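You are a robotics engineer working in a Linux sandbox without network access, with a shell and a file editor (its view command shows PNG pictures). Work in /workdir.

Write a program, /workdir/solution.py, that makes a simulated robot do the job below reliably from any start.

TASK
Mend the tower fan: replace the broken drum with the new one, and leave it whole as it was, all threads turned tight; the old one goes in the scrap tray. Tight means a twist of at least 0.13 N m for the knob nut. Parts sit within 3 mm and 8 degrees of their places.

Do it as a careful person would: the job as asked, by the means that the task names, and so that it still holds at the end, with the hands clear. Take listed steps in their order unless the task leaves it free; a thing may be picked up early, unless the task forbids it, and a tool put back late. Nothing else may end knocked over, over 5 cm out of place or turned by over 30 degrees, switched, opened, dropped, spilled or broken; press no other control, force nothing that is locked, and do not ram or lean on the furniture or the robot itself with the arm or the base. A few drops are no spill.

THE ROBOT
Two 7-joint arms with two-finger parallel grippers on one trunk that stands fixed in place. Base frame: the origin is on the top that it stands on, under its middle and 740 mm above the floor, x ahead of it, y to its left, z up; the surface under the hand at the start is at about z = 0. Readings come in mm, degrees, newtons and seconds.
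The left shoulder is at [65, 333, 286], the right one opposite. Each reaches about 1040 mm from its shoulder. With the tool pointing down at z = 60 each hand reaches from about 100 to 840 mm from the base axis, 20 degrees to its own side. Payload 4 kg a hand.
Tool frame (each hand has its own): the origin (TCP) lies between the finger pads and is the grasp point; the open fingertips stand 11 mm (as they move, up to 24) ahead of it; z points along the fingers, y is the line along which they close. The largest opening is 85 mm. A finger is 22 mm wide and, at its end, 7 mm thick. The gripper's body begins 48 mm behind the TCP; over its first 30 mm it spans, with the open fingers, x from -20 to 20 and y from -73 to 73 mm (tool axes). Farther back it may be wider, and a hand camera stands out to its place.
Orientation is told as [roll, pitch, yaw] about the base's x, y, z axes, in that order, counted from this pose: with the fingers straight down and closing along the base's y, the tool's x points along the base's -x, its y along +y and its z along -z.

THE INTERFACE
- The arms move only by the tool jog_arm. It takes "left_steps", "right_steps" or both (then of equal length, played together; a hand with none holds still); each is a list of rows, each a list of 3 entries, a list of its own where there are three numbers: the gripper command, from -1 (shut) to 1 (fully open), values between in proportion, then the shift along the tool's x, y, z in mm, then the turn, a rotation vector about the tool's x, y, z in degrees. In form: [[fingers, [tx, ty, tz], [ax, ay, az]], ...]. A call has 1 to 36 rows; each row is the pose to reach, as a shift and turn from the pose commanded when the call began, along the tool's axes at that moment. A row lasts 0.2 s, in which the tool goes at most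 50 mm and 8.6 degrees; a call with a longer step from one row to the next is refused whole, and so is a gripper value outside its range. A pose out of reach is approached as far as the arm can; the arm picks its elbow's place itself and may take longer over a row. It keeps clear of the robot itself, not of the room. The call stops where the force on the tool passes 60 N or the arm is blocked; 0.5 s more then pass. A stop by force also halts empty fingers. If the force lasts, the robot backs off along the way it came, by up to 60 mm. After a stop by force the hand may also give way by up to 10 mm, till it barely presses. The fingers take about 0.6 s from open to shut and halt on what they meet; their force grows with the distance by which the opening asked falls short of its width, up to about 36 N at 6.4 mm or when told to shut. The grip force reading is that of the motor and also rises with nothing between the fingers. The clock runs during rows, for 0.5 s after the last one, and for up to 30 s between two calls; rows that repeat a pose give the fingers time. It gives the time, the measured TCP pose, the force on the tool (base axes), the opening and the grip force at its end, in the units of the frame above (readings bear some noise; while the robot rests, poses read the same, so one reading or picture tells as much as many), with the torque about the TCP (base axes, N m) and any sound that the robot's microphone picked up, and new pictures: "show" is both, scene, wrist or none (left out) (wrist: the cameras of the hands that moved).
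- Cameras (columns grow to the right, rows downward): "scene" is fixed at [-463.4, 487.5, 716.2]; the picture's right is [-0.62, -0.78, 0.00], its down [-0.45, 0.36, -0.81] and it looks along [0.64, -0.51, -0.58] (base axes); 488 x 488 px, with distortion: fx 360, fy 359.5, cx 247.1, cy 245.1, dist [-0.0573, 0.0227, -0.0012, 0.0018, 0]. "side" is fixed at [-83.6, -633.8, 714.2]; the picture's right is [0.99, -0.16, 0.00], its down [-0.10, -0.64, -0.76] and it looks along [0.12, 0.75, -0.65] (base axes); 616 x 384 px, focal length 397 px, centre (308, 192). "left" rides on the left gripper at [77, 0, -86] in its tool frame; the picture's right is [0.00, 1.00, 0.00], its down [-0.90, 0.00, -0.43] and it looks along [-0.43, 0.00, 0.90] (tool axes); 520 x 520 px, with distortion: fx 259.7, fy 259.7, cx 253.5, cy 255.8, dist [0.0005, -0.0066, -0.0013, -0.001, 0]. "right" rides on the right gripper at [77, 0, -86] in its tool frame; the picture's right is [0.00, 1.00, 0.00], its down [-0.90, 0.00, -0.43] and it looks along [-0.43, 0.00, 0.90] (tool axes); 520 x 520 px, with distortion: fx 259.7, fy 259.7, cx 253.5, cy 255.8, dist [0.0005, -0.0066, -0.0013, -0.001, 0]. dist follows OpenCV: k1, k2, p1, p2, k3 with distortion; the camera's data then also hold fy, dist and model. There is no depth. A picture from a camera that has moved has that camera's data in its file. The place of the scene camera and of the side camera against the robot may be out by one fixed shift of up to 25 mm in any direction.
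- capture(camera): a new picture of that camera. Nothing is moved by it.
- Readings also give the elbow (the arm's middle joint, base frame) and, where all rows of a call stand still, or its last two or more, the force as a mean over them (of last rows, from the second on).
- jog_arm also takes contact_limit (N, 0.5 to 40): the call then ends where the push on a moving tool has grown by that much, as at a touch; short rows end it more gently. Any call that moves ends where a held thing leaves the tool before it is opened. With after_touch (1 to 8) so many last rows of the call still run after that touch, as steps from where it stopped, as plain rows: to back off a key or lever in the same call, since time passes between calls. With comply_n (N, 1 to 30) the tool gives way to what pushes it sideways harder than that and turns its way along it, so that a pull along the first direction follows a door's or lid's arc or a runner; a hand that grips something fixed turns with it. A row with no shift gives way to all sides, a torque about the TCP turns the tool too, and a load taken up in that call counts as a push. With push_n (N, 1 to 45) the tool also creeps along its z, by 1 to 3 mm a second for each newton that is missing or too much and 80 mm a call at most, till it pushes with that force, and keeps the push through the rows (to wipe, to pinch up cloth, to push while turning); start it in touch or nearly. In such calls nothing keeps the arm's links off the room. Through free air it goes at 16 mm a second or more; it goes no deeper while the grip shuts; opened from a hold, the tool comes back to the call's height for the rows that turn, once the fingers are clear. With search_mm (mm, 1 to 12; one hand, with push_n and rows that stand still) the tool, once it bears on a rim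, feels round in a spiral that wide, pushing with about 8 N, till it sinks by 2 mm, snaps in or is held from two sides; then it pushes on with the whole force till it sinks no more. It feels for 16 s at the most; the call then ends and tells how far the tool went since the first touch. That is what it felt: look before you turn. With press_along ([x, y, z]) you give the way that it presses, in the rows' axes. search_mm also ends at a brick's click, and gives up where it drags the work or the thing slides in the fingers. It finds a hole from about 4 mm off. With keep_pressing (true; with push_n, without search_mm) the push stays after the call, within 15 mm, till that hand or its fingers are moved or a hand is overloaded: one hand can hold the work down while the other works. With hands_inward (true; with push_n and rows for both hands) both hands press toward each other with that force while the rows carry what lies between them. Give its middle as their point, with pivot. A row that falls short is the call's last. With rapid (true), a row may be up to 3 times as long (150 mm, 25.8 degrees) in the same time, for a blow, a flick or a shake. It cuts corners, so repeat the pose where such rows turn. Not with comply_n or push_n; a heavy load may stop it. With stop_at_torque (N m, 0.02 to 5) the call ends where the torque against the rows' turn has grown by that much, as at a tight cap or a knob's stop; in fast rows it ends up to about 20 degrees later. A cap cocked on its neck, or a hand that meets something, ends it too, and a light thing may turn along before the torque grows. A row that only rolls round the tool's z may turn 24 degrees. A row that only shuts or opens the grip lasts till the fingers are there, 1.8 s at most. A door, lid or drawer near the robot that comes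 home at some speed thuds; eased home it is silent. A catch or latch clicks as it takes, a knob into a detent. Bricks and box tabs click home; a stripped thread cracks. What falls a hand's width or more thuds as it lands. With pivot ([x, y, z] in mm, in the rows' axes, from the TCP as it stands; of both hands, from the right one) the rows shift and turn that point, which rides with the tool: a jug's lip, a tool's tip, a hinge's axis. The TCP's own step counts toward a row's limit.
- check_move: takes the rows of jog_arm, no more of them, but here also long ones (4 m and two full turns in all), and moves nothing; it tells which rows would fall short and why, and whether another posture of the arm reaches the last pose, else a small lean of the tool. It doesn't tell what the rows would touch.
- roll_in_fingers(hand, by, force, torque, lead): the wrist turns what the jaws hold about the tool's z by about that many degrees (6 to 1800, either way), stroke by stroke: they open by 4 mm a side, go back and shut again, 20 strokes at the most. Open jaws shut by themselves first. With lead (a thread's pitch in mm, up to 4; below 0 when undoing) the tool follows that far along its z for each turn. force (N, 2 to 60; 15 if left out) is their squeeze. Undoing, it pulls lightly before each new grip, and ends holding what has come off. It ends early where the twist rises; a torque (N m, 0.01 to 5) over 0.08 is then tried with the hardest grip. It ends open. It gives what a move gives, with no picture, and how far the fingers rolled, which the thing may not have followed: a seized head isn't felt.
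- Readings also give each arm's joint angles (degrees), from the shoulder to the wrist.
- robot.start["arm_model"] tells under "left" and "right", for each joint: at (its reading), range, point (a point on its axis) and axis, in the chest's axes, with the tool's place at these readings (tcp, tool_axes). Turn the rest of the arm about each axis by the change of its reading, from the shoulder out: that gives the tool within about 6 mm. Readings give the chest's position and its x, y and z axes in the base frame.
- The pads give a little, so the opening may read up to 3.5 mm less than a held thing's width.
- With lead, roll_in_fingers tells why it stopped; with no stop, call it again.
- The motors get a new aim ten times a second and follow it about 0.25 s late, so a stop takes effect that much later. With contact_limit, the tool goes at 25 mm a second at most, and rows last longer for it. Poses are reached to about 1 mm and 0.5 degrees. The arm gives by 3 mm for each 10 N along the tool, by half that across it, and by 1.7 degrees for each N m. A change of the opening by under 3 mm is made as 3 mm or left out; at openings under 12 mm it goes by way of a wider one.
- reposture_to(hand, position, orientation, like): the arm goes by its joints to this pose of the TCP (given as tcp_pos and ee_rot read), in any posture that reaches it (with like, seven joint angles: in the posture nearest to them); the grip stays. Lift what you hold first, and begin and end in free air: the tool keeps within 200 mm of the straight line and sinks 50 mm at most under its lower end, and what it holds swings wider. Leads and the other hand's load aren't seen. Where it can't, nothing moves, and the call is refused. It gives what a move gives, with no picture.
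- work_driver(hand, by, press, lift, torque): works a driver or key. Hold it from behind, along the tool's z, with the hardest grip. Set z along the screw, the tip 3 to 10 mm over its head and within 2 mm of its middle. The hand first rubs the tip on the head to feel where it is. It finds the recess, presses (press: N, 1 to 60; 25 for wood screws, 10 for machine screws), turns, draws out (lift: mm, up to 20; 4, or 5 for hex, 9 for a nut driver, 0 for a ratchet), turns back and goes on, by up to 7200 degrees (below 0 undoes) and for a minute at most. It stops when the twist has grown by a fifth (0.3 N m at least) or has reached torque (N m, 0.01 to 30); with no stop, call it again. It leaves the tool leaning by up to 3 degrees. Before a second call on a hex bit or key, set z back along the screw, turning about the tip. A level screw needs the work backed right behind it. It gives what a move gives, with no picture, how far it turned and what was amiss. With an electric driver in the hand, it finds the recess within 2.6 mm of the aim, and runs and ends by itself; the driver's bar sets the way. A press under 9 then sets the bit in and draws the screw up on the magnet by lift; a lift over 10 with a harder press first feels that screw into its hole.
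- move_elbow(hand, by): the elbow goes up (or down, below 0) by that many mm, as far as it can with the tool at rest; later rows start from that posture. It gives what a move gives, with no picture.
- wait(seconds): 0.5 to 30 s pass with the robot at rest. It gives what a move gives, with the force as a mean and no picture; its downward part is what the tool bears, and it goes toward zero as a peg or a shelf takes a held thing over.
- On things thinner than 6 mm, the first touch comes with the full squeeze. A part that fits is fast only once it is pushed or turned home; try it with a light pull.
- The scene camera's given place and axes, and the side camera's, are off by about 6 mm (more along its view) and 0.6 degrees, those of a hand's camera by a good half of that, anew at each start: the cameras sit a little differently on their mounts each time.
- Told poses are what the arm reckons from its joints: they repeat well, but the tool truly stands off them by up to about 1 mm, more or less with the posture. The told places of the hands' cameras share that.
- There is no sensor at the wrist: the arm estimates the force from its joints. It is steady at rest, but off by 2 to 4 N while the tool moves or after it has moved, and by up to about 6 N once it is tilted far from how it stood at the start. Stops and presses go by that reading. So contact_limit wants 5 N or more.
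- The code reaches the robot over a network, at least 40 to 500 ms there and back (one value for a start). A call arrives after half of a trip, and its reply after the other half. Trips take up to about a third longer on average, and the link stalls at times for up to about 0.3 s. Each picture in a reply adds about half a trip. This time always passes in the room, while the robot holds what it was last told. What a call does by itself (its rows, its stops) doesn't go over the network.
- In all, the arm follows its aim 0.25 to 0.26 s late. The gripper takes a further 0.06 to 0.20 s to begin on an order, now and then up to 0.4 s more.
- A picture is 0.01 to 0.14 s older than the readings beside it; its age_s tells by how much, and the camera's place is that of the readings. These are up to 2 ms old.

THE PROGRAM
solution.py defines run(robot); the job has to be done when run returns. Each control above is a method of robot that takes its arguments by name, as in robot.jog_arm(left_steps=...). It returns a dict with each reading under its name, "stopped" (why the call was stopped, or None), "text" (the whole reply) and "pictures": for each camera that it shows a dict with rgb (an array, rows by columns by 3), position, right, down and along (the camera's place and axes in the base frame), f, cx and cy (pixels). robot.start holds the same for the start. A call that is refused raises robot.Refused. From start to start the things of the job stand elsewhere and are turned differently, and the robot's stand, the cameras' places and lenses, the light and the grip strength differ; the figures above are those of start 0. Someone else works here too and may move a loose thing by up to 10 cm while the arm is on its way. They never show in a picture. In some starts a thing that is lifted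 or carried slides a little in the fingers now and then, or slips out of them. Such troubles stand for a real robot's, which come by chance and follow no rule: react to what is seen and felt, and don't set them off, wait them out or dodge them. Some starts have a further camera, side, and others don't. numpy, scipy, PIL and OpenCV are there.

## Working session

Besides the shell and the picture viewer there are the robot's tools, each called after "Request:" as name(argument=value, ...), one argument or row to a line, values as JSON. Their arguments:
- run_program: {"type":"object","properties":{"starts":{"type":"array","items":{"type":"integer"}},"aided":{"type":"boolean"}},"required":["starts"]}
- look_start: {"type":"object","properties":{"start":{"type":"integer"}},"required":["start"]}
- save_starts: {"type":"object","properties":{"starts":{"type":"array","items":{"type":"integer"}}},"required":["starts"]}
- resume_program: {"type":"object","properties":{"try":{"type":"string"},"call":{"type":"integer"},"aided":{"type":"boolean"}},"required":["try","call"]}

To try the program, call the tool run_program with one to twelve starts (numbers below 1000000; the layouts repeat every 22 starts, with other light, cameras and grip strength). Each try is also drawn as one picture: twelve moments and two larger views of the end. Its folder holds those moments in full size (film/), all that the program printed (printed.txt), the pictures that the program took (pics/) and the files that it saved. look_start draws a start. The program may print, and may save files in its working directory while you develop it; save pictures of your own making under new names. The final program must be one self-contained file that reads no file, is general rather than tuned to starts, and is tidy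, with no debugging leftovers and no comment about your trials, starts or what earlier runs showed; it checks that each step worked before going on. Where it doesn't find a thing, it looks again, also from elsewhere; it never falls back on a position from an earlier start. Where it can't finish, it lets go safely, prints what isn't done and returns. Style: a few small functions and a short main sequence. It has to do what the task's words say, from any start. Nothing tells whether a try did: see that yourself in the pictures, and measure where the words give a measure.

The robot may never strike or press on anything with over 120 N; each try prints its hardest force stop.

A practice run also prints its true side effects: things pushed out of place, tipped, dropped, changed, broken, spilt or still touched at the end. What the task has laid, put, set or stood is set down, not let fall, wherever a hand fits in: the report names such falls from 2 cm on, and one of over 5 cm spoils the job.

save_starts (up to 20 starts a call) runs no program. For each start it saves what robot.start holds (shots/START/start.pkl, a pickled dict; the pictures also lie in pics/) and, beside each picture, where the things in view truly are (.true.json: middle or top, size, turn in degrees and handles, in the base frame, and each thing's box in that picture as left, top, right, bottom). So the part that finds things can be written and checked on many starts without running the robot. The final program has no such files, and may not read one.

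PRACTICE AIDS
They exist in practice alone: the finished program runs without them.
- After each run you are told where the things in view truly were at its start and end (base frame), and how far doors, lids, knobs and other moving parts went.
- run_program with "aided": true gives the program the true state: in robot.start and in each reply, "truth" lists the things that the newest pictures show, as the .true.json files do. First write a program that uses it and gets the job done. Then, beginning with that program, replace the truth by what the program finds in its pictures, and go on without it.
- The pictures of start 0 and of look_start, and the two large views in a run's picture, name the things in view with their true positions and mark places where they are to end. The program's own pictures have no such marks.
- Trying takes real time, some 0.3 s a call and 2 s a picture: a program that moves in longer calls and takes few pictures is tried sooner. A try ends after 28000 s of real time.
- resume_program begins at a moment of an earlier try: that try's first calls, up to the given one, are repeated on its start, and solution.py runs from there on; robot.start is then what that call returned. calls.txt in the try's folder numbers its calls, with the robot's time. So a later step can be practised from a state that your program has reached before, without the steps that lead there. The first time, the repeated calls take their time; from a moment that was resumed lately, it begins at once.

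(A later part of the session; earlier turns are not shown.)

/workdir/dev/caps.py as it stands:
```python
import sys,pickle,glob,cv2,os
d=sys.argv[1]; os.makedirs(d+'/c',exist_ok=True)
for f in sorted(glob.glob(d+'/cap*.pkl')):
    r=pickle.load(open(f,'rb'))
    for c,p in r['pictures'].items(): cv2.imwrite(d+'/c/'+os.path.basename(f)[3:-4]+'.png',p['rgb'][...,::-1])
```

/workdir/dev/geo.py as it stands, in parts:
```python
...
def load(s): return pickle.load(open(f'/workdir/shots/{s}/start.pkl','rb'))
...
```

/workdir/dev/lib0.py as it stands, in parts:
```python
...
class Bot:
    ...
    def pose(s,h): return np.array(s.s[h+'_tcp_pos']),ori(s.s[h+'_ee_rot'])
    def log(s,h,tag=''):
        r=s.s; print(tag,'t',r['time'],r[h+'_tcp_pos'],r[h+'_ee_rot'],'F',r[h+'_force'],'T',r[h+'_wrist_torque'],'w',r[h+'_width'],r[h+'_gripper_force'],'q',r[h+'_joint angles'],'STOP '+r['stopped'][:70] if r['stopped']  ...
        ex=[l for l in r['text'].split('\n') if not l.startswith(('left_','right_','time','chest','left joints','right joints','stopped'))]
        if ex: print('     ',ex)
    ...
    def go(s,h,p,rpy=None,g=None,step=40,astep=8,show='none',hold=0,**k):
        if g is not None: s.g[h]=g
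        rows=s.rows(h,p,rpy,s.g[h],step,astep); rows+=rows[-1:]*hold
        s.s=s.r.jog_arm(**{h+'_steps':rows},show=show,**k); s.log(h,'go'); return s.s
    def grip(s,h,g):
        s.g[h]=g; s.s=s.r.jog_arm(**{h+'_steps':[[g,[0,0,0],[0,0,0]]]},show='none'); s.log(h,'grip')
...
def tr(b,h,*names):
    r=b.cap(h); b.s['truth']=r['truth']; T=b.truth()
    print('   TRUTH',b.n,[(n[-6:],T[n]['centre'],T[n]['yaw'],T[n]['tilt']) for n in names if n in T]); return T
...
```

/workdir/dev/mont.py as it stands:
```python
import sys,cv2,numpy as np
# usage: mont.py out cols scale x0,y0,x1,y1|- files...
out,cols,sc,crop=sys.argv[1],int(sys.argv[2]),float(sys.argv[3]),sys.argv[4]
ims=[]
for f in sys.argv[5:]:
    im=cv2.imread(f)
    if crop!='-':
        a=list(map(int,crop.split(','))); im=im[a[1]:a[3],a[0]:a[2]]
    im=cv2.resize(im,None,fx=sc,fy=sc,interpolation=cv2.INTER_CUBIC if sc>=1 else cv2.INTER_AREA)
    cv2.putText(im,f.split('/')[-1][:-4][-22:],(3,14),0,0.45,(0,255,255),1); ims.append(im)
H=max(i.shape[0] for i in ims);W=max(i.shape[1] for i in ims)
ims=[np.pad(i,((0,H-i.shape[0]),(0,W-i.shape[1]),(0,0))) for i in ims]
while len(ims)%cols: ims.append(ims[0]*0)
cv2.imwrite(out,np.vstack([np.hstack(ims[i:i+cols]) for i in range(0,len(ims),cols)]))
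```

View /tmp/a.png

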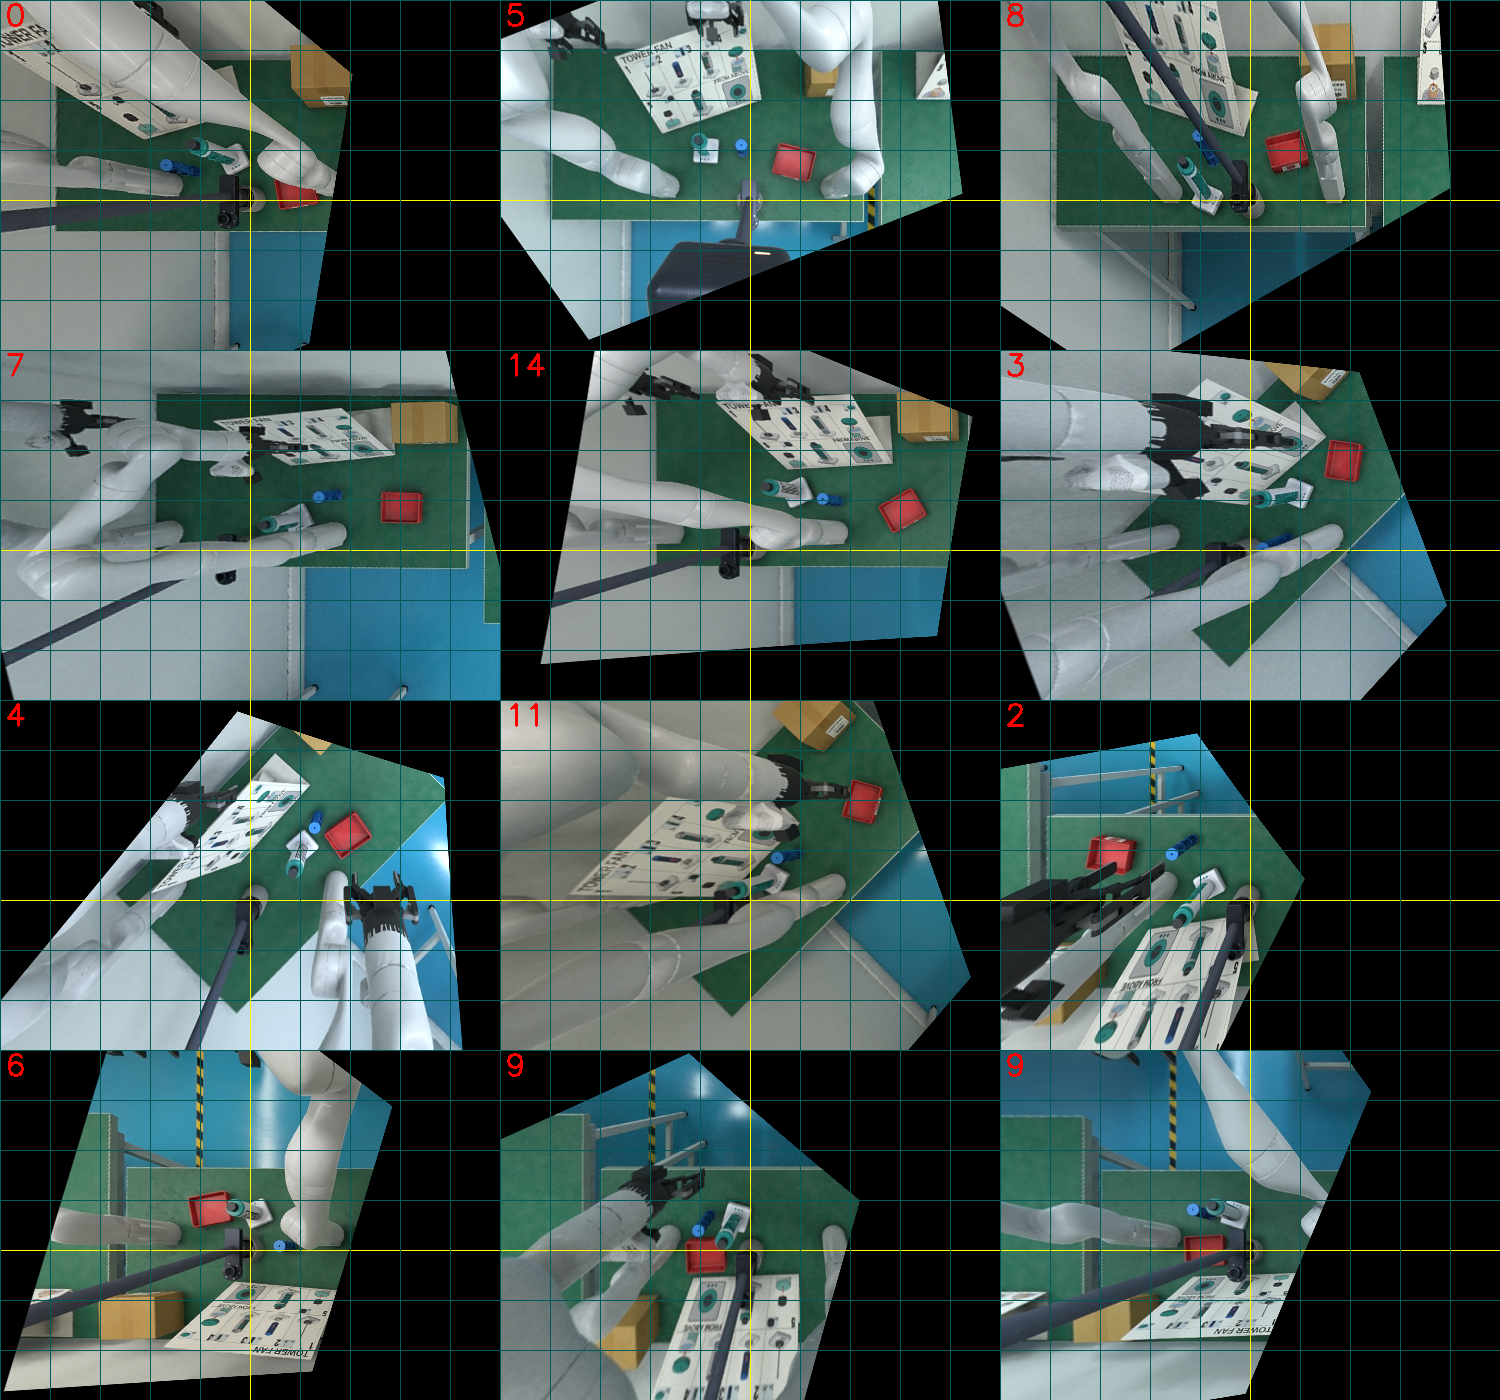

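```bash
cd /workdir; tail -1 runs/008_start1/calls.txt; cat > dev/e7.py <<'E'
def like(h,p,yaw):
    s=1 if h=='left' else -1
    d=np.array(p[:2])-[60,330*s]; r=np.hypot(*d); z=p[2]+309.5-286; D=np.hypot(r,z); az=np.degrees(np.arctan2(d[1],d[0]))
    q4=np.degrees(np.arccos((D*D-420.8**2-314.3**2)/(2*420.8*314.3)))
    q2=np.degrees(np.arctan2(r,z)-np.arccos((D*D+420.8**2-314.3**2)/(2*420.8*D)))
    return [-s*az,q2,0,q4,0,180-q2-q4,(180+s*(az-yaw)+180)%360-180]
def run(robot):
    b=Bot(robot); h='right'; b.g[h]=-1
    def fine(p,rpy=None,**k):
        for i in range(3):
            b.go(h,p,rpy,**k)
            if np.linalg.norm((b.pose(h)[0]-p)[:2])<0.7: break
    def rep(p,yaw,h='right'):
        q=like(h,p,yaw); print('like',np.round(q))
        b.s=robot.reposture_to(hand=h,position=list(p),orientation=[0,0,yaw],like=q); b.log(h,'REP')
    def down(d,st=3,lim=7):
        n=int(np.ceil(d/st))
        b.s=robot.jog_arm(right_steps=[[-1,[0,0,d*i/n],[0,0,0]] for i in range(1,n+1)],show='none',contact_limit=lim); b.log(h,'down')
    c=np.array([256.,89.3]); Y=[0,0,-100]
    try:
        b.s=robot.reposture_to(hand='left',position=[400,330,850],orientation=[0,-65,0],like=[0,5,0,15,0,95,-170]); b.log('left','REP')
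    except robot.Refused as e: print('refused',e)
    rep([*c,280],-100)
    fine([*c,240],Y); down(125,st=5); tr(b,h,'drum','tower fan foot')
    b.grip(h,1); b.go(h,[*c,200],Y); tr(b,h,'drum','tower fan foot')
    rep([141,31,250],-1)
    Y=[0,0,-1]; fine([141,31,98],Y); b.grip(h,-1); b.go(h,[141,31,265],Y)
    rep([*c,265],0); T=tr(b,h,'louvre sleeve','tower fan foot')
    fine([*c,135],[0,0,0],step=15)
    for dy,d in ((0,[0,0]),(4,[0,0]),(8,[0,0]),(14,[0,0]),(0,[1.5,0]),(0,[0,2.5])):
        print('--- sleeve',dy,d)
        fine([*(c+d),135],[0,0,dy]); down(20); tr(b,h,'louvre sleeve','tower fan foot')
        if dy==14:
            b.s=robot.jog_arm(right_steps=[[-1,[0,0,0],[0,0,2*i]] for i in range(1,12)],show='none',push_n=6,stop_at_torque=0.2); b.log(h,'keyturn'); tr(b,h,'louvre sleeve','tower fan foot')
        b.go(h,[*b.pose(h)[0][:2],135],None,step=10)
    fine([*c,135],[0,0,0]); down(20); b.grip(h,1); b.go(h,[*c,200],None); T=tr(b,h,'louvre sleeve','tower fan foot')
    c=np.array(T['tower fan foot']['centre'][:2])
    b.go(h,[331,-69,200],[0,0,0]); fine([331,-69,25],[0,0,0]); b.grip(h,-1); b.go(h,[331,-69,200],[0,0,0])
    fine([*c,178],[0,0,0]); down(35); b.grip(h,1); b.go(h,[*c,200],None); T=tr(b,h,'top plate','tower fan foot')
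    b.go(h,[333,-150,200],[0,0,0]); fine([333,-150,27],[0,0,0],g=0.3); b.grip(h,-1); b.go(h,[333,-150,250],[0,0,0])
    rep([*c,250],20)
    fine([*c,180],[0,0,20]); tr(b,h,'knob nut','tower fan foot')
E
cat dev/lib0.py dev/e7.py > solution.py
```

```text
189 283.7 s capture
```

Request:
resume_program(
  try="runs/008_start1",
  call=189,
  aided=true,
)

```text
start 1: the program crashed; ended at 302 s after 2 calls; force stops 0; side effects: tw drum is still touched; picture: runs/009_start1/film.png
truly, at the start (base frame, mm): tower fan foot middle [254.0, 89.0, 74.0], turned -174.0 degrees; drum middle [217.0, -101.0, 45.0], turned -71.0 degrees; louvre sleeve middle [254.0, 89.0, 75.0], turned -174.0 degrees; top plate middle [254.0, 89.0, 131.0], turned -174.0 degrees; knob nut middle [254.0, 89.0, 147.0], turned -174.0 degrees; broken drum middle [254.0, 89.0, 76.0], turned -174.0 degrees; scrap tray top [74.0, -174.0, 4.0], turned -70.0 degrees; tower fan leaflet middle [487.0, 24.0, 133.0], turned -84.0 degrees; scrap tray middle [74.0, -174.0, 14.0], turned -70.0 degrees
truly, at the end (base frame, mm): tower fan foot middle [256.0, 89.0, 74.0], turned -158.0 degrees; drum middle [255.0, 90.0, 211.0], turned -71.0 degrees; louvre sleeve middle [141.0, 31.0, 53.0], turned -159.0 degrees; top plate middle [331.0, -69.0, 7.0], turned -89.0 degrees; knob nut middle [333.0, -150.0, 9.0], turned -57.0 degrees; broken drum middle [72.0, -175.0, 49.0], turned -57.0 degrees; scrap tray top [74.0, -174.0, 4.0], turned -70.0 degrees; tower fan leaflet middle [487.0, 24.0, 133.0], turned -84.0 degrees; scrap tray middle [74.0, -174.0, 14.0], turned -70.0 degrees
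REP t 301.4 [400.4, 329.3, 850.0] [-0.2, -65.0, 0.0] F [-1.9, 1.9, -4.5] T [-0.27, -0.45, -0.27] w 85.2 0.1 q [-24.7, -10.9, -7.2, 36.9, -16.7, 89.7, -173.5] 
like [65. 22.  0. 83.  0. 74. 15.]
Traceback (most recent call last):
  File "solution.py", line 57, in run
    rep([*c,280],-100)
    ~~~^^^^^^^^^^^^^^^
  File "solution.py", line 49, in rep
    b.s=robot.reposture_to(hand=h,position=list(p),orientation=[0,0,yaw],like=q); b.log(h,'REP')
        ~~~~~~~~~~~~~~~~~~^^^^^^^^^^^^^^^^^^^^^^^^^^^^^^^^^^^^^^^^^^^^^^^^^^^^^^
Refused: it found no way there; nothing moved
```

```bash
cd /workdir; sed '/^REP/!s/ q \[[^]]*\]//; /^go/s/ T \[[^]]*\]//' $(ls -d runs/* | tail -1)/printed.txt | grep -v '^go\|^grip' | cut -c1-220
```

```text
REP t 301.4 [400.4, 329.3, 850.0] [-0.2, -65.0, 0.0] F [-1.9, 1.9, -4.5] T [-0.27, -0.45, -0.27] w 85.2 0.1 q [-24.7, -10.9, -7.2, 36.9, -16.7, 89.7, -173.5] 
like [65. 22.  0. 83.  0. 74. 15.]
Traceback (most recent call last):
  File "solution.py", line 57, in run
    rep([*c,280],-100)
    ~~~^^^^^^^^^^^^^^^
  File "solution.py", line 49, in rep
    b.s=robot.reposture_to(hand=h,position=list(p),orientation=[0,0,yaw],like=q); b.log(h,'REP')
        ~~~~~~~~~~~~~~~~~~^^^^^^^^^^^^^^^^^^^^^^^^^^^^^^^^^^^^^^^^^^^^^^^^^^^^^^
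Refused: it found no way there; nothing moved
```

```bash
cd /workdir; python3 - <<'E'
s=open('dev/e7.py').read()
s=s.replace("""        b.s=robot.reposture_to(hand=h,position=list(p),orientation=[0,0,yaw],like=q); b.log(h,'REP')
""","""        try: b.s=robot.reposture_to(hand=h,position=[float(v) for v in p],orientation=[0,0,yaw],like=q); b.log(h,'REP')
        except robot.Refused as e:
            print('refused',e); b.go(h,p,[0,0,yaw])
""")
a=s.index("    try:\n        b.s=robot.reposture_to(hand='left'"); e=s.index("    rep([*c,280],-100)")
s=s[:a]+"""    b.go(h,[*c,280],Y); print(b.s['right_elbow'])
    b.s=robot.move_elbow(hand=h,by=150); b.log(h,'REP elbow'); print(b.s['right_elbow'])
    b.go(h,[230,-40,330],Y); b.log(h,'REP near')
    rep([230,-40,330],-100)
"""+s[e:]
open('dev/e7.py','w').write(s)
E
cat dev/lib0.py dev/e7.py > solution.py
```

```text
(no output)
```

Request:
resume_program(
  try="runs/008_start1",
  call=189,
  aided=true,
)

```text
start 1: the program ran to its end; ended at 384 s after 81 calls; force stops 0; side effects: tw knob is still touched; picture: runs/010_start1/film.png
truly, at the start (base frame, mm): tower fan foot middle [254.0, 89.0, 74.0], turned -174.0 degrees; drum middle [217.0, -101.0, 45.0], turned -71.0 degrees; louvre sleeve middle [254.0, 89.0, 75.0], turned -174.0 degrees; top plate middle [254.0, 89.0, 131.0], turned -174.0 degrees; knob nut middle [254.0, 89.0, 147.0], turned -174.0 degrees; broken drum middle [254.0, 89.0, 76.0], turned -174.0 degrees; scrap tray top [74.0, -174.0, 4.0], turned -70.0 degrees; tower fan leaflet middle [487.0, 24.0, 133.0], turned -84.0 degrees; scrap tray middle [74.0, -174.0, 14.0], turned -70.0 degrees
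truly, at the end (base frame, mm): tower fan foot middle [255.0, 89.0, 74.0], turned -159.0 degrees; drum middle [255.0, 89.0, 76.0], turned -72.0 degrees; louvre sleeve middle [255.0, 88.0, 75.0], turned -157.0 degrees; top plate middle [255.0, 88.0, 131.0], turned -89.0 degrees; knob nut middle [255.0, 89.0, 162.0], turned -36.0 degrees; broken drum middle [72.0, -175.0, 49.0], turned -57.0 degrees; scrap tray top [74.0, -174.0, 4.0], turned -70.0 degrees; tower fan leaflet middle [487.0, 24.0, 133.0], turned -84.0 degrees; scrap tray middle [74.0, -174.0, 14.0], turned -70.0 degrees
[0.6, 0.1, -2.1] T [0.0, 0.2, -0.01] w 58.0 26.0 q [-107.8, -20.3, -138.1, 107.8, -16.0, 57.9, 156.8] 
go t 365.5 [256.9, 89.3, 177.2] [0.2, -0.2, 0.1] F [-0.5, -1.1, 0.0] T [0.17, 0.1, 0.06] w 58.0 25.8 q [-93.7, -32.1, -142.6, 94.0, -21.6, 60.9, 137.5] 
go t 366.4 [254.4, 88.6, 178.0] [-0.2, 0.1, -0.4] F [0.9, -0.3, -0.5] T [0.1, 0.18, 0.07] w 58.0 26.4 q [-93.5, -32.2, -142.5, 93.7, -21.6, 61.7, 136.9] 
go t 368.0 [254.3, 89.9, 177.9] [-0.2, 0.1, 0.2] F [1.1, -0.7, -0.1] T [0.12, 0.16, 0.03] w 58.0 26.0 q [-93.6, -32.3, -142.6, 93.5, -21.6, 61.8, 137.2] 
down t 369.7 [254.6, 90.2, 170.8] [-0.1, -0.1, 0.1] F [1.2, -1.7, -1.9] T [0.16, 0.43, -0.08] w 58.0 26.0 q [-93.4, -32.9, -142.6, 94.3, -22.1, 60.5, 137.6] STOP stopped in row 5 (right hand): the force on the tool changed by as muc
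grip t 370.8 [255.0, 89.8, 169.7] [-0.1, -0.1, 0.1] F [1.1, -0.8, -1.6] T [0.04, 0.44, -0.11] w 85.2 0.0 q [-93.6, -32.9, -142.6, 94.4, -22.2, 60.4, 137.7] 
go t 371.7 [254.7, 88.9, 200.9] [0.0, -0.1, 0.0] F [-0.1, 0.5, -0.1] T [-0.12, 0.06, 0.09] w 85.2 0.1 q [-92.5, -30.6, -141.1, 91.9, -20.6, 64.7, 136.4] 
   TRUTH 12 [(' plate', [255.0, 88.0, 131.0], -89.0, 0), ('n foot', [255.0, 89.0, 74.0], -159.0, 0)]
go t 374.2 [333.5, -150.5, 199.7] [0.0, 0.0, 0.1] F [1.6, 0.0, -1.4] T [0.08, 0.38, 0.13] w 85.2 0.1 q [-111.4, -14.9, -132.3, 115.7, -13.5, 54.8, 166.0] 
go t 375.8 [332.8, -149.4, 26.2] [-0.2, 0.0, 0.0] F [-0.5, -0.3, -2.1] T [-0.02, 0.04, -0.01] w 55.2 0.1 q [-140.1, -34.2, -165.9, 128.7, -23.5, 19.5, 174.1] 
grip t 377.1 [333.0, -149.3, 26.6] [-0.1, -0.1, 0.1] F [-0.8, -0.3, -2.1] T [-0.01, -0.01, -0.03] w 31.2 26.0 q [-140.2, -34.1, -165.9, 128.7, -23.7, 19.5, 174.5] 
go t 379.0 [333.2, -150.8, 250.3] [-0.1, -0.1, 0.1] F [0.1, -1.8, -0.7] T [0.16, 0.1, -0.03] w 31.2 26.2 q [-125.0, -7.8, -150.9, 110.2, -4.1, 63.1, 155.8] 
like [ 65.  24.   0.  87.   0.  69. 135.]
refused it found no way there; nothing moved
go t 381.2 [255.2, 89.8, 250.3] [0.0, 0.2, 19.8] F [1.6, -0.6, -1.5] T [0.07, 0.25, 0.01] w 31.2 25.6 q [-101.1, -25.4, -154.5, 86.3, -11.4, 71.0, 148.1] 
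go t 382.3 [256.2, 88.8, 181.0] [0.4, -0.2, 19.9] F [1.0, 0.5, -0.2] T [-0.19, 0.28, 0.02] w 31.2 25.9 q [-100.9, -29.5, -154.0, 94.2, -14.7, 59.3, 151.3] 
go t 383.2 [254.6, 89.1, 179.2] [0.0, 0.3, 20.4] F [1.1, -0.5, -0.7] T [-0.04, 0.23, -0.01] w 31.2 25.6 q [-100.9, -29.9, -154.2, 93.8, -14.7, 59.9, 151.6] 
   TRUTH 13 [('ob nut', [255.0, 89.0, 162.0], -36.0, 0), ('n foot', [255.0, 89.0, 74.0], -159.0, 0)]
```

```bash
cd /workdir; sed '/^REP/!s/ q \[[^]]*\]//; /^go/s/ T \[[^]]*\]//' $(ls -d runs/* | tail -1)/printed.txt | grep -v '^go\|^grip' | cut -c1-220
```

```text
[-29.0, -44.1, 581.2]
REP elbow t 287.4 [256.5, 89.3, 280.4] [0.0, 0.2, -99.9] F [-0.3, -0.1, 0.3] T [0.03, 0.16, 0.02] w 41.5 25.5 q [-96.7, -24.9, -147.1, 82.8, -13.7, 76.1, 30.4] 
      ['right hand out of reach, approached as far as the arm can: row 1']
[63.9, -148.8, 665.9]
REP near t 288.9 [230.6, -40.6, 330.0] [0.1, -0.1, -99.9] F [2.2, 0.8, 1.8] T [0.02, 0.41, 0.07] w 41.5 25.4 q [-92.3, -5.4, -144.6, 97.4, -3.1, 78.2, 28.3] 
like [60.  4.  0. 98.  0. 78. 20.]
refused it found no way there; nothing moved
like [65. 22.  0. 83.  0. 74. 15.]
refused it found no way there; nothing moved
down t 298.4 [255.2, 89.0, 120.8] [0.0, 0.1, -100.3] F [0.9, 0.2, 1.3] T [-0.05, 0.26, -0.01] w 41.5 25.8 STOP stopped in row 25 (right hand): the force on the tool changed by as mu
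   TRUTH 1 [('drum', [255.0, 89.0, 76.0], -71.0, 0), ('n foot', [256.0, 89.0, 74.0], -158.0, 0)]
   TRUTH 2 [('drum', [255.0, 89.0, 76.0], -71.0, 0), ('n foot', [256.0, 89.0, 74.0], -158.0, 0)]
like [ 77.  12.   0. 104.   0.  64. 102.]
refused it found no way there; nothing moved
like [ 65.  23.   0.  85.   0.  72. 115.]
refused it found no way there; nothing moved
   TRUTH 3 [('sleeve', [256.0, 90.0, 219.0], -158.0, 1), ('n foot', [256.0, 89.0, 74.0], -158.0, 0)]
--- sleeve 0 [0, 0]
down t 318.0 [255.8, 89.4, 120.0] [0.0, 0.0, 0.0] F [-0.8, 0.0, -0.7] T [0.14, 0.03, 0.17] w 57.5 25.6 STOP stopped in row 7 (right hand): the force on the tool changed by as muc
   TRUTH 4 [('sleeve', [255.0, 89.0, 75.0], -157.0, 1), ('n foot', [256.0, 89.0, 74.0], -158.0, 0)]
--- sleeve 4 [0, 0]
down t 324.3 [255.2, 89.5, 123.1] [-0.2, 0.1, 3.9] F [-0.3, -2.1, 1.2] T [0.12, 0.04, -0.06] w 57.5 25.8 STOP stopped in row 7 (right hand): the force on the tool changed by as muc
   TRUTH 5 [('sleeve', [255.0, 89.0, 78.0], -154.0, 1), ('n foot', [256.0, 89.0, 74.0], -158.0, 0)]
--- sleeve 8 [0, 0]
down t 328.4 [256.6, 89.3, 124.6] [-0.1, 0.1, 7.8] F [1.5, -1.1, 0.8] T [0.03, 0.39, 0.08] w 57.5 25.6 STOP stopped in row 6 (right hand): the force on the tool changed by as muc
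   TRUTH 6 [('sleeve', [256.0, 89.0, 80.0], -150.0, 1), ('n foot', [256.0, 89.0, 74.0], -158.0, 0)]
--- sleeve 14 [0, 0]
down t 334.2 [255.2, 90.0, 124.7] [0.0, 0.0, 13.9] F [0.3, -0.8, 1.1] T [0.26, 0.19, 0.14] w 57.5 25.5 STOP stopped in row 5 (right hand): the force on the tool changed by as muc
   TRUTH 7 [('sleeve', [255.0, 90.0, 80.0], -144.0, 1), ('n foot', [256.0, 89.0, 74.0], -158.0, 0)]
keyturn t 337.3 [256.0, 89.4, 120.0] [0.2, -0.2, -4.7] F [-0.8, -0.8, 0.9] T [0.13, 0.11, -0.03] w 57.5 25.7 STOP stopped in row 11 (right hand): the torque grew by the amount asked; t
   TRUTH 8 [('sleeve', [256.0, 89.0, 75.0], -162.0, 0), ('n foot', [255.0, 89.0, 74.0], -159.0, 0)]
--- sleeve 0 [1.5, 0]
down t 341.6 [257.0, 89.1, 120.4] [-0.2, 0.5, -0.3] F [1.2, -0.2, 2.1] T [-0.01, 0.33, 0.03] w 57.5 26.1 STOP stopped in row 7 (right hand): the force on the tool changed by as muc
   TRUTH 9 [('sleeve', [256.0, 89.0, 76.0], -157.0, 1), ('n foot', [255.0, 89.0, 74.0], -159.0, 0)]
--- sleeve 0 [0, 2.5]
down t 345.9 [255.5, 90.6, 120.2] [-0.6, -0.1, -0.2] F [-0.3, -4.2, 2.9] T [0.06, 0.24, -0.12] w 57.5 26.2 STOP stopped in row 7 (right hand): the force on the tool changed by as muc
   TRUTH 10 [('sleeve', [255.0, 90.0, 76.0], -157.0, 1), ('n foot', [255.0, 89.0, 74.0], -159.0, 0)]
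down t 351.4 [255.4, 88.8, 120.0] [-0.1, -0.2, 0.2] F [-0.3, -0.3, 0.8] T [0.22, 0.02, 0.09] w 57.5 25.6 STOP stopped in row 7 (right hand): the force on the tool changed by as muc
   TRUTH 11 [('sleeve', [255.0, 88.0, 75.0], -157.0, 0), ('n foot', [255.0, 89.0, 74.0], -159.0, 0)]
down t 369.7 [254.6, 90.2, 170.8] [-0.1, -0.1, 0.1] F [1.2, -1.7, -1.9] T [0.16, 0.43, -0.08] w 58.0 26.0 STOP stopped in row 5 (right hand): the force on the tool changed by as muc
   TRUTH 12 [(' plate', [255.0, 88.0, 131.0], -89.0, 0), ('n foot', [255.0, 89.0, 74.0], -159.0, 0)]
like [ 65.  24.   0.  87.   0.  69. 135.]
refused it found no way there; nothing moved
   TRUTH 13 [('ob nut', [255.0, 89.0, 162.0], -36.0, 0), ('n foot', [255.0, 89.0, 74.0], -159.0, 0)]
```

```bash
cd /workdir; tail -1 runs/010_start1/calls.txt
cat > dev/e8.py <<'E'
def run(robot):
    b=Bot(robot); h='right'; b.g[h]=-1
    def rel(dz,by=0,g=None,st=13,**k):
        if g is not None: b.g[h]=g
        n=int(max(1,np.ceil(abs(by)/st),np.ceil(abs(dz)/3)))
        rows=[[b.g[h],[0,0,-dz*i/n],[0,0,-by*i/n]] for i in range(1,n+1)]
        b.s=robot.jog_arm(right_steps=rows,show='none',**k); b.log(h,'rel')
    rel(-15,contact_limit=6); tr(b,h,'knob nut','tower fan foot')
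    for k in range(6):
        rel(0,-300,push_n=8,stop_at_torque=0.25)
        T=tr(b,h,'knob nut','tower fan foot','top plate')
        rel(3)
        b.grip(h,0.1)
        rel(0,300)
        b.go(h,[*T['knob nut']['centre'][:2],T['knob nut']['foot_top_z'][0]+26.5],[0,0,20])
        b.grip(h,-1)
E
cat dev/lib0.py dev/e8.py > solution.py
```

```text
265 383.4 s capture
```

Request:
resume_program(
  try="runs/010_start1",
  call=265,
  aided=true,
)

```text
start 1: the program ran to its end; ended at 487 s after 44 calls; force stops 0; side effects: tw knob is still touched; picture: runs/011_start1/film.png
truly, at the start (base frame, mm): tower fan foot middle [254.0, 89.0, 74.0], turned -174.0 degrees; drum middle [217.0, -101.0, 45.0], turned -71.0 degrees; louvre sleeve middle [254.0, 89.0, 75.0], turned -174.0 degrees; top plate middle [254.0, 89.0, 131.0], turned -174.0 degrees; knob nut middle [254.0, 89.0, 147.0], turned -174.0 degrees; broken drum middle [254.0, 89.0, 76.0], turned -174.0 degrees; scrap tray top [74.0, -174.0, 4.0], turned -70.0 degrees; tower fan leaflet middle [487.0, 24.0, 133.0], turned -84.0 degrees; scrap tray middle [74.0, -174.0, 14.0], turned -70.0 degrees
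truly, at the end (base frame, mm): tower fan foot middle [251.0, 10.0, 74.0], turned 81.0 degrees; drum middle [252.0, 9.0, 76.0], turned -19.0 degrees; louvre sleeve middle [252.0, 9.0, 75.0], turned 80.0 degrees; top plate middle [163.0, 107.0, 29.0], turned -101.0 degrees; knob nut middle [364.0, 157.0, 9.0], turned -55.0 degrees; broken drum middle [72.0, -175.0, 49.0], turned -57.0 degrees; scrap tray top [74.0, -174.0, 4.0], turned -70.0 degrees; tower fan leaflet middle [500.0, 22.0, 133.0], turned -87.0 degrees; scrap tray middle [74.0, -174.0, 14.0], turned -70.0 degrees
, -20.2, 50.7, 137.8] STOP stopped in row 3 (right hand): the torque grew by the amount asked; th
   TRUTH 6 [('ob nut', [363.0, 155.0, 9.0], 65.0, 1), ('n foot', [251.0, 10.0, 74.0], 81.0, 0), (' plate', [163.0, 107.0, 29.0], -101.0, 90)]
rel t 466.3 [358.3, 155.0, 29.0] [0.2, -0.4, -0.6] F [1.3, -0.5, 0.1] T [0.06, 0.31, -0.04] w 32.0 25.5 q [-112.6, -53.4, -158.8, 78.9, -21.6, 51.4, 138.8] 
grip t 467.4 [358.3, 155.0, 28.8] [0.1, -0.4, -0.6] F [1.3, -0.6, 0.3] T [0.08, 0.3, -0.03] w 46.8 0.1 q [-112.6, -53.4, -158.8, 78.9, -21.5, 51.3, 138.7] 
rel t 469.1 [357.2, 156.0, 29.0] [-0.8, -0.5, 49.1] F [0.1, 0.3, 0.0] T [-0.09, 0.35, 0.15] w 46.8 0.1 q [-120.9, -51.9, -175.2, 79.2, -3.9, 48.6, 175.5] 
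      ['right hand out of reach, approached as far as the arm can: row 5 (row 5: joint 3, 7 at its end (1 is at the shoulder); short by 1.0 mm and 13.0 degrees)']
go t 470.6 [362.6, 155.2, 26.1] [-0.1, 0.0, 20.0] F [1.0, -0.8, -1.2] T [0.11, 0.3, 0.12] w 46.8 0.0 q [-116.6, -53.2, -165.4, 78.0, -15.1, 50.7, 155.2] 
grip t 472.6 [363.0, 155.6, 26.6] [0.0, 0.0, 20.1] F [0.5, -1.1, -0.7] T [0.15, 0.26, 0.03] w 32.0 26.1 q [-116.6, -53.3, -165.4, 77.9, -15.1, 50.8, 155.3] 
rel t 478.1 [364.4, 157.3, 25.8] [-0.2, 0.5, -102.2] F [0.8, -2.2, 1.5] T [0.36, 0.27, 0.13] w 32.0 25.9 q [-102.0, -60.2, -134.6, 77.2, -45.4, 60.9, 52.6] STOP stopped in row 11 (right hand): the torque grew by the amount asked; t
   TRUTH 7 [('ob nut', [364.0, 157.0, 9.0], -55.0, 0), ('n foot', [251.0, 10.0, 74.0], 81.0, 0), (' plate', [163.0, 107.0, 29.0], -101.0, 90)]
rel t 479.2 [364.6, 157.3, 28.9] [-0.2, 0.5, -102.2] F [1.7, -1.5, 0.4] T [0.21, 0.31, 0.03] w 32.0 25.8 q [-101.9, -59.9, -134.4, 77.2, -45.3, 61.2, 52.5] 
grip t 480.2 [364.1, 157.6, 28.7] [-0.2, 0.5, -102.2] F [1.1, -0.8, 0.9] T [0.15, 0.41, 0.08] w 46.8 0.0 q [-101.9, -59.9, -134.5, 77.2, -45.3, 61.2, 52.5] 
rel t 483.6 [363.9, 158.9, 29.1] [-0.2, -0.4, 47.9] F [1.8, -0.9, -0.4] T [0.05, 0.39, 0.1] w 47.2 0.0 q [-121.6, -52.5, -175.1, 77.8, -4.8, 49.6, 175.5] 
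      ['right hand out of reach, approached as far as the arm can: row 13 (row 13: joint 3, 7 at its end (1 is at the shoulder); short by 1.0 mm and 13.0 degrees)']
go t 485.1 [363.0, 156.3, 26.1] [0.3, 0.0, 20.0] F [0.9, 0.4, -1.5] T [0.04, 0.25, 0.09] w 47.2 0.1 q [-116.5, -53.3, -164.9, 78.0, -15.9, 50.6, 155.8] 
grip t 486.9 [363.5, 156.5, 26.2] [0.1, 0.0, 19.9] F [1.3, 0.2, -1.6] T [0.03, 0.3, -0.05] w 31.5 26.1 q [-116.4, -53.4, -164.8, 77.7, -15.8, 50.9, 155.6]
```

```bash
cd /workdir; sed '/^REP/!s/ q \[[^]]*\]//; /^go/s/ T \[[^]]*\]//' $(ls -d runs/* | tail -1)/printed.txt | grep -v '^grip' | cut -c1-220; tail -1 $(ls -d runs/* | tail -1)/calls.txt
```

```text
rel t 383.9 [254.1, 90.5, 174.5] [0.0, 0.4, 23.5] F [0.9, -1.8, -1.3] T [0.23, 0.21, 0.1] w 31.5 25.4 STOP stopped in row 5 (right hand): the force on the tool changed by as muc
   TRUTH 1 [('ob nut', [243.0, 85.0, 155.0], -34.0, 8), ('n foot', [256.0, 89.0, 74.0], -158.0, 0)]
rel t 392.9 [257.1, 87.6, 163.0] [0.1, 0.4, 83.4] F [2.9, -5.2, 9.5] T [-0.2, 0.14, 0.13] w 31.2 26.3 
   TRUTH 2 [('ob nut', [256.0, 74.0, 142.0], 12.0, 62), ('n foot', [252.0, 88.0, 76.0], -163.0, 3), (' plate', [163.0, 107.0, 29.0], -101.0, 90)]
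rel t 394.0 [256.4, 88.3, 163.3] [0.1, 0.3, 83.5] F [2.2, -3.4, 4.7] T [-0.13, 0.1, 0.07] w 31.2 26.0 
rel t 401.8 [253.9, 89.8, 161.1] [-0.1, 0.6, 23.7] F [1.5, 0.9, -0.1] T [-0.03, 0.34, 0.01] w 46.5 0.0 
go t 402.7 [255.8, 73.2, 144.7] [-0.2, -0.2, 19.6] F [-0.2, 0.2, 0.5] w 46.5 0.0 
rel t 407.8 [254.9, 74.0, 144.6] [0.0, 0.1, -48.4] F [-0.3, -0.3, 0.6] T [-0.04, 0.27, 0.14] w 30.8 26.0 STOP stopped in row 6 (right hand): the torque grew by the amount asked; th
   TRUTH 3 [('ob nut', [257.0, 72.0, 146.0], 39.0, 99), ('n foot', [250.0, 94.0, 74.0], -179.0, 0), (' plate', [163.0, 107.0, 29.0], -101.0, 90)]
rel t 408.9 [254.5, 73.5, 147.6] [0.0, 0.1, -48.3] F [0.6, -0.6, -0.6] T [0.05, 0.34, 0.15] w 30.8 25.9 
rel t 412.6 [254.4, 74.8, 147.4] [-0.4, -0.2, 54.5] F [1.9, 1.6, -1.4] T [-0.25, 0.35, 0.03] w 47.2 0.1 
      ['right hand out of reach, approached as far as the arm can: row 9 (row 9: joint 3, 7 at its end (1 is at the shoulder); short by 1.0 mm and 10.0 degrees)']
go t 414.3 [255.7, 72.6, 152.8] [0.1, 0.2, 19.9] F [-0.7, 0.7, -0.4] w 47.5 1.1 
rel t 432.4 [259.5, 70.5, 155.6] [-0.3, 0.1, 79.7] F [4.3, -2.1, 5.9] T [0.03, 0.09, 0.12] w 21.5 25.9 
   TRUTH 4 [('ob nut', [261.0, 76.0, 142.0], 97.0, 95), ('n foot', [249.0, 38.0, 88.0], 80.0, 22), (' plate', [163.0, 107.0, 29.0], -101.0, 90)]
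rel t 433.6 [258.9, 70.4, 155.6] [-0.3, 0.1, 79.7] F [3.6, -2.1, 0.9] T [0.05, 0.05, 0.19] w 21.5 26.0 
      ['heard: thud']
rel t 441.2 [256.4, 71.7, 153.5] [-0.1, -0.1, 20.2] F [1.4, 0.1, -0.2] T [-0.03, 0.26, 0.01] w 47.2 0.2 
go t 442.2 [261.2, 76.1, 145.7] [-0.1, -0.1, 20.0] F [1.1, 0.1, -1.3] w 47.2 0.0 
rel t 452.9 [260.5, 75.8, 65.5] [0.0, 0.0, 79.8] F [-0.1, -0.5, -0.7] T [0.1, 0.08, 0.28] w 0.0 21.1 
   TRUTH 5 [('ob nut', [354.0, 157.0, 9.0], 86.0, 0), ('n foot', [249.0, 8.0, 74.0], 84.0, 0), (' plate', [163.0, 107.0, 29.0], -101.0, 90)]
rel t 454.0 [260.7, 75.7, 69.0] [0.0, 0.0, 79.9] F [-0.2, -0.5, -1.0] T [0.15, 0.14, 0.12] w 0.0 21.0 
rel t 460.8 [260.2, 77.3, 69.5] [0.0, 0.3, 20.1] F [-2.1, 1.4, 2.5] T [0.07, 0.06, 0.15] w 46.0 0.1 
go t 462.4 [355.1, 154.8, 25.2] [0.0, 0.0, 19.6] F [1.1, -0.1, 0.0] w 46.0 0.0 
rel t 465.2 [357.9, 155.2, 25.8] [0.1, -0.4, -0.6] F [0.9, -0.1, 0.1] T [-0.01, 0.29, -0.07] w 32.0 25.8 STOP stopped in row 3 (right hand): the torque grew by the amount asked; th
   TRUTH 6 [('ob nut', [363.0, 155.0, 9.0], 65.0, 1), ('n foot', [251.0, 10.0, 74.0], 81.0, 0), (' plate', [163.0, 107.0, 29.0], -101.0, 90)]
rel t 466.3 [358.3, 155.0, 29.0] [0.2, -0.4, -0.6] F [1.3, -0.5, 0.1] T [0.06, 0.31, -0.04] w 32.0 25.5 
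rel t 469.1 [357.2, 156.0, 29.0] [-0.8, -0.5, 49.1] F [0.1, 0.3, 0.0] T [-0.09, 0.35, 0.15] w 46.8 0.1 
      ['right hand out of reach, approached as far as the arm can: row 5 (row 5: joint 3, 7 at its end (1 is at the shoulder); short by 1.0 mm and 13.0 degrees)']
go t 470.6 [362.6, 155.2, 26.1] [-0.1, 0.0, 20.0] F [1.0, -0.8, -1.2] w 46.8 0.0 
rel t 478.1 [364.4, 157.3, 25.8] [-0.2, 0.5, -102.2] F [0.8, -2.2, 1.5] T [0.36, 0.27, 0.13] w 32.0 25.9 STOP stopped in row 11 (right hand): the torque grew by the amount asked; t
   TRUTH 7 [('ob nut', [364.0, 157.0, 9.0], -55.0, 0), ('n foot', [251.0, 10.0, 74.0], 81.0, 0), (' plate', [163.0, 107.0, 29.0], -101.0, 90)]
rel t 479.2 [364.6, 157.3, 28.9] [-0.2, 0.5, -102.2] F [1.7, -1.5, 0.4] T [0.21, 0.31, 0.03] w 32.0 25.8 
rel t 483.6 [363.9, 158.9, 29.1] [-0.2, -0.4, 47.9] F [1.8, -0.9, -0.4] T [0.05, 0.39, 0.1] w 47.2 0.0 
      ['right hand out of reach, approached as far as the arm can: row 13 (row 13: joint 3, 7 at its end (1 is at the shoulder); short by 1.0 mm and 13.0 degrees)']
go t 485.1 [363.0, 156.3, 26.1] [0.3, 0.0, 20.0] F [0.9, 0.4, -1.5] w 47.2 0.1 
309 486.9 s jog_arm
```

```bash
cd /workdir; python3 dev/caps.py runs/010_start1; python3 dev/caps.py runs/011_start1; python3 dev/mont.py /tmp/b.png 4 1.8 130,90,390,400 runs/010_start1/c/1[23]_right.png runs/011_start1/c/0[12]_right.png; sed -n 263,270p runs/011_start1/calls.txt; python3 - <<'E'
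import pickle
r=pickle.load(open('/workdir/runs/011_start1/cap01_right.pkl','rb'))
for t in r['truth']: print(t)
E
```

```text
263 381.0 s jog_arm
264 382.0 s jog_arm
265 382.2 s capture
266 383.9 s jog_arm
267 384.1 s capture
268 392.9 s jog_arm
269 393.0 s capture
270 394.0 s jog_arm
{'name': 'tower fan foot', 'centre': [256.0, 89.0, 74.0], 'size': [96.0, 96.0, 148.0], 'yaw': -158.0, 'tilt': 0, 'foot_top_z': [0.0, 148.0]}
{'name': 'drum', 'centre': [255.0, 89.0, 76.0], 'size': [42.0, 42.0, 90.0], 'yaw': -71.0, 'tilt': 0, 'foot_top_z': [31.0, 121.0]}
{'name': 'louvre sleeve', 'centre': [255.0, 89.0, 75.0], 'size': [58.0, 58.0, 106.0], 'yaw': -155.0, 'tilt': 0, 'foot_top_z': [22.0, 128.0]}
{'name': 'top plate', 'centre': [163.0, 107.0, 29.0], 'size': [58.0, 58.0, 14.0], 'yaw': -101.0, 'tilt': 90, 'foot_top_z': [-6.0, 64.0]}
{'name': 'knob nut', 'centre': [243.0, 85.0, 155.0], 'size': [32.0, 32.0, 17.0], 'yaw': -34.0, 'tilt': 8, 'foot_top_z': [144.0, 167.0]}
{'name': 'broken drum', 'centre': [72.0, -175.0, 49.0], 'size': [42.0, 42.0, 90.0], 'yaw': -57.0, 'tilt': 0, 'foot_top_z': [4.0, 94.0]}
{'name': 'scrap tray', 'top': [74.0, -174.0, 4.0], 'size': [138.0, 108.0], 'yaw': -70.0}
{'name': 'tower fan leaflet', 'centre': [487.0, 24.0, 133.0], 'size': [420.0, 193.0, 265.0], 'yaw': -84.0, 'tilt': 0, 'foot_top_z': [0.0, 265.0]}
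{'name': 'scrap tray', 'centre': [74.0, -174.0, 14.0], 'size': [150.0, 120.0, 28.0], 'yaw': -70.0, 'tilt': 0, 'foot_top_z': [0.0, 28.0]}
```

View /tmp/b.png

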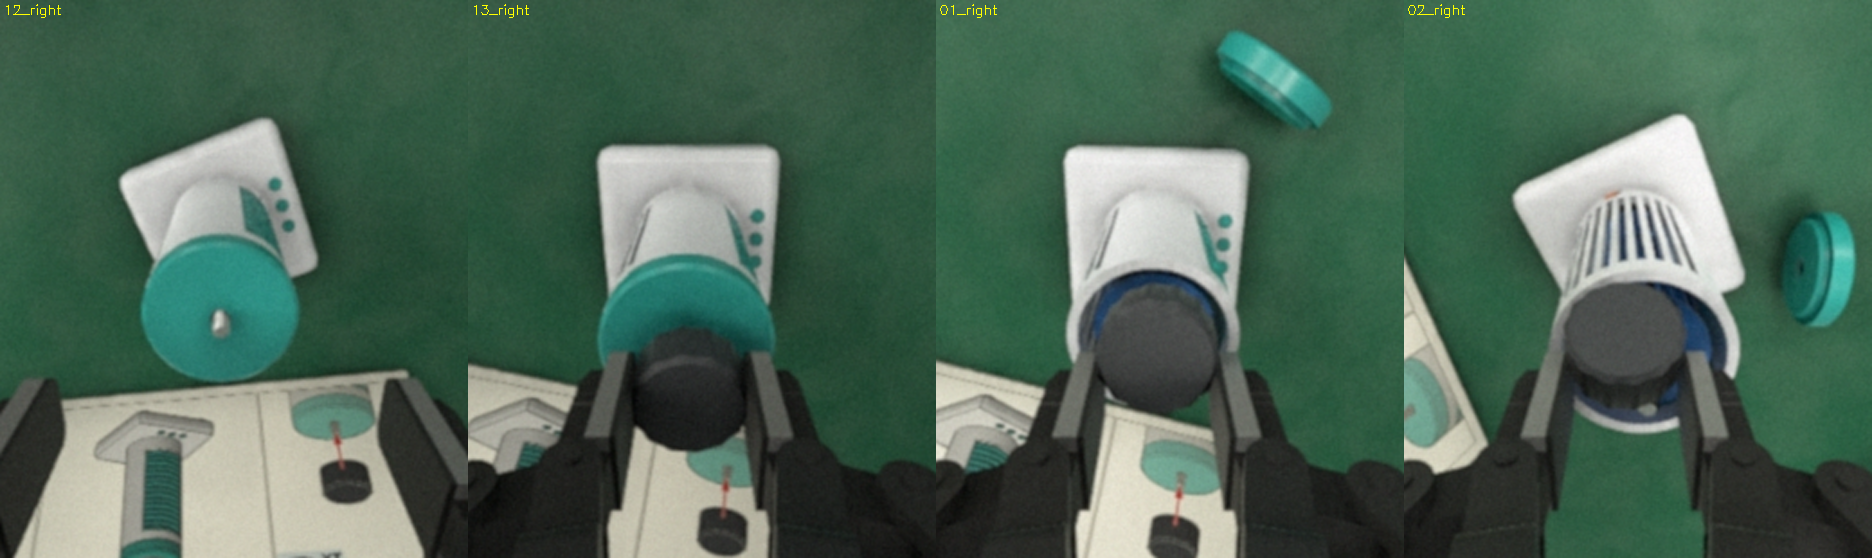

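```bash
cd /workdir; ls runs/011_start1/pics | grep png | tr '\n' ' '; ls runs/011_start1/film; diff <(head -265 runs/010_start1/calls.txt) <(head -265 runs/011_start1/calls.txt) | head -8; python3 dev/mont.py /tmp/b.png 6 0.62 - runs/011_start1/film/*.png
```

```text
306_right.png 308_right.png 310_right.png 318_right.png 326_right.png 334_right.png 341_right.png 349_right.png 00_284s.png
01_300s.png
02_318s.png
03_337s.png
04_355s.png
05_375s.png
06_375s.png
07_396s.png
08_420s.png
09_442s.png
10_466s.png
11_487s.png
193,265c193,265
< 193 290.0 s jog_arm
< 194 291.6 s jog_arm
< 195 292.6 s jog_arm
< 196 298.4 s jog_arm
< 197 298.6 s capture
< 198 300.0 s jog_arm
< 199 301.1 s jog_arm
```

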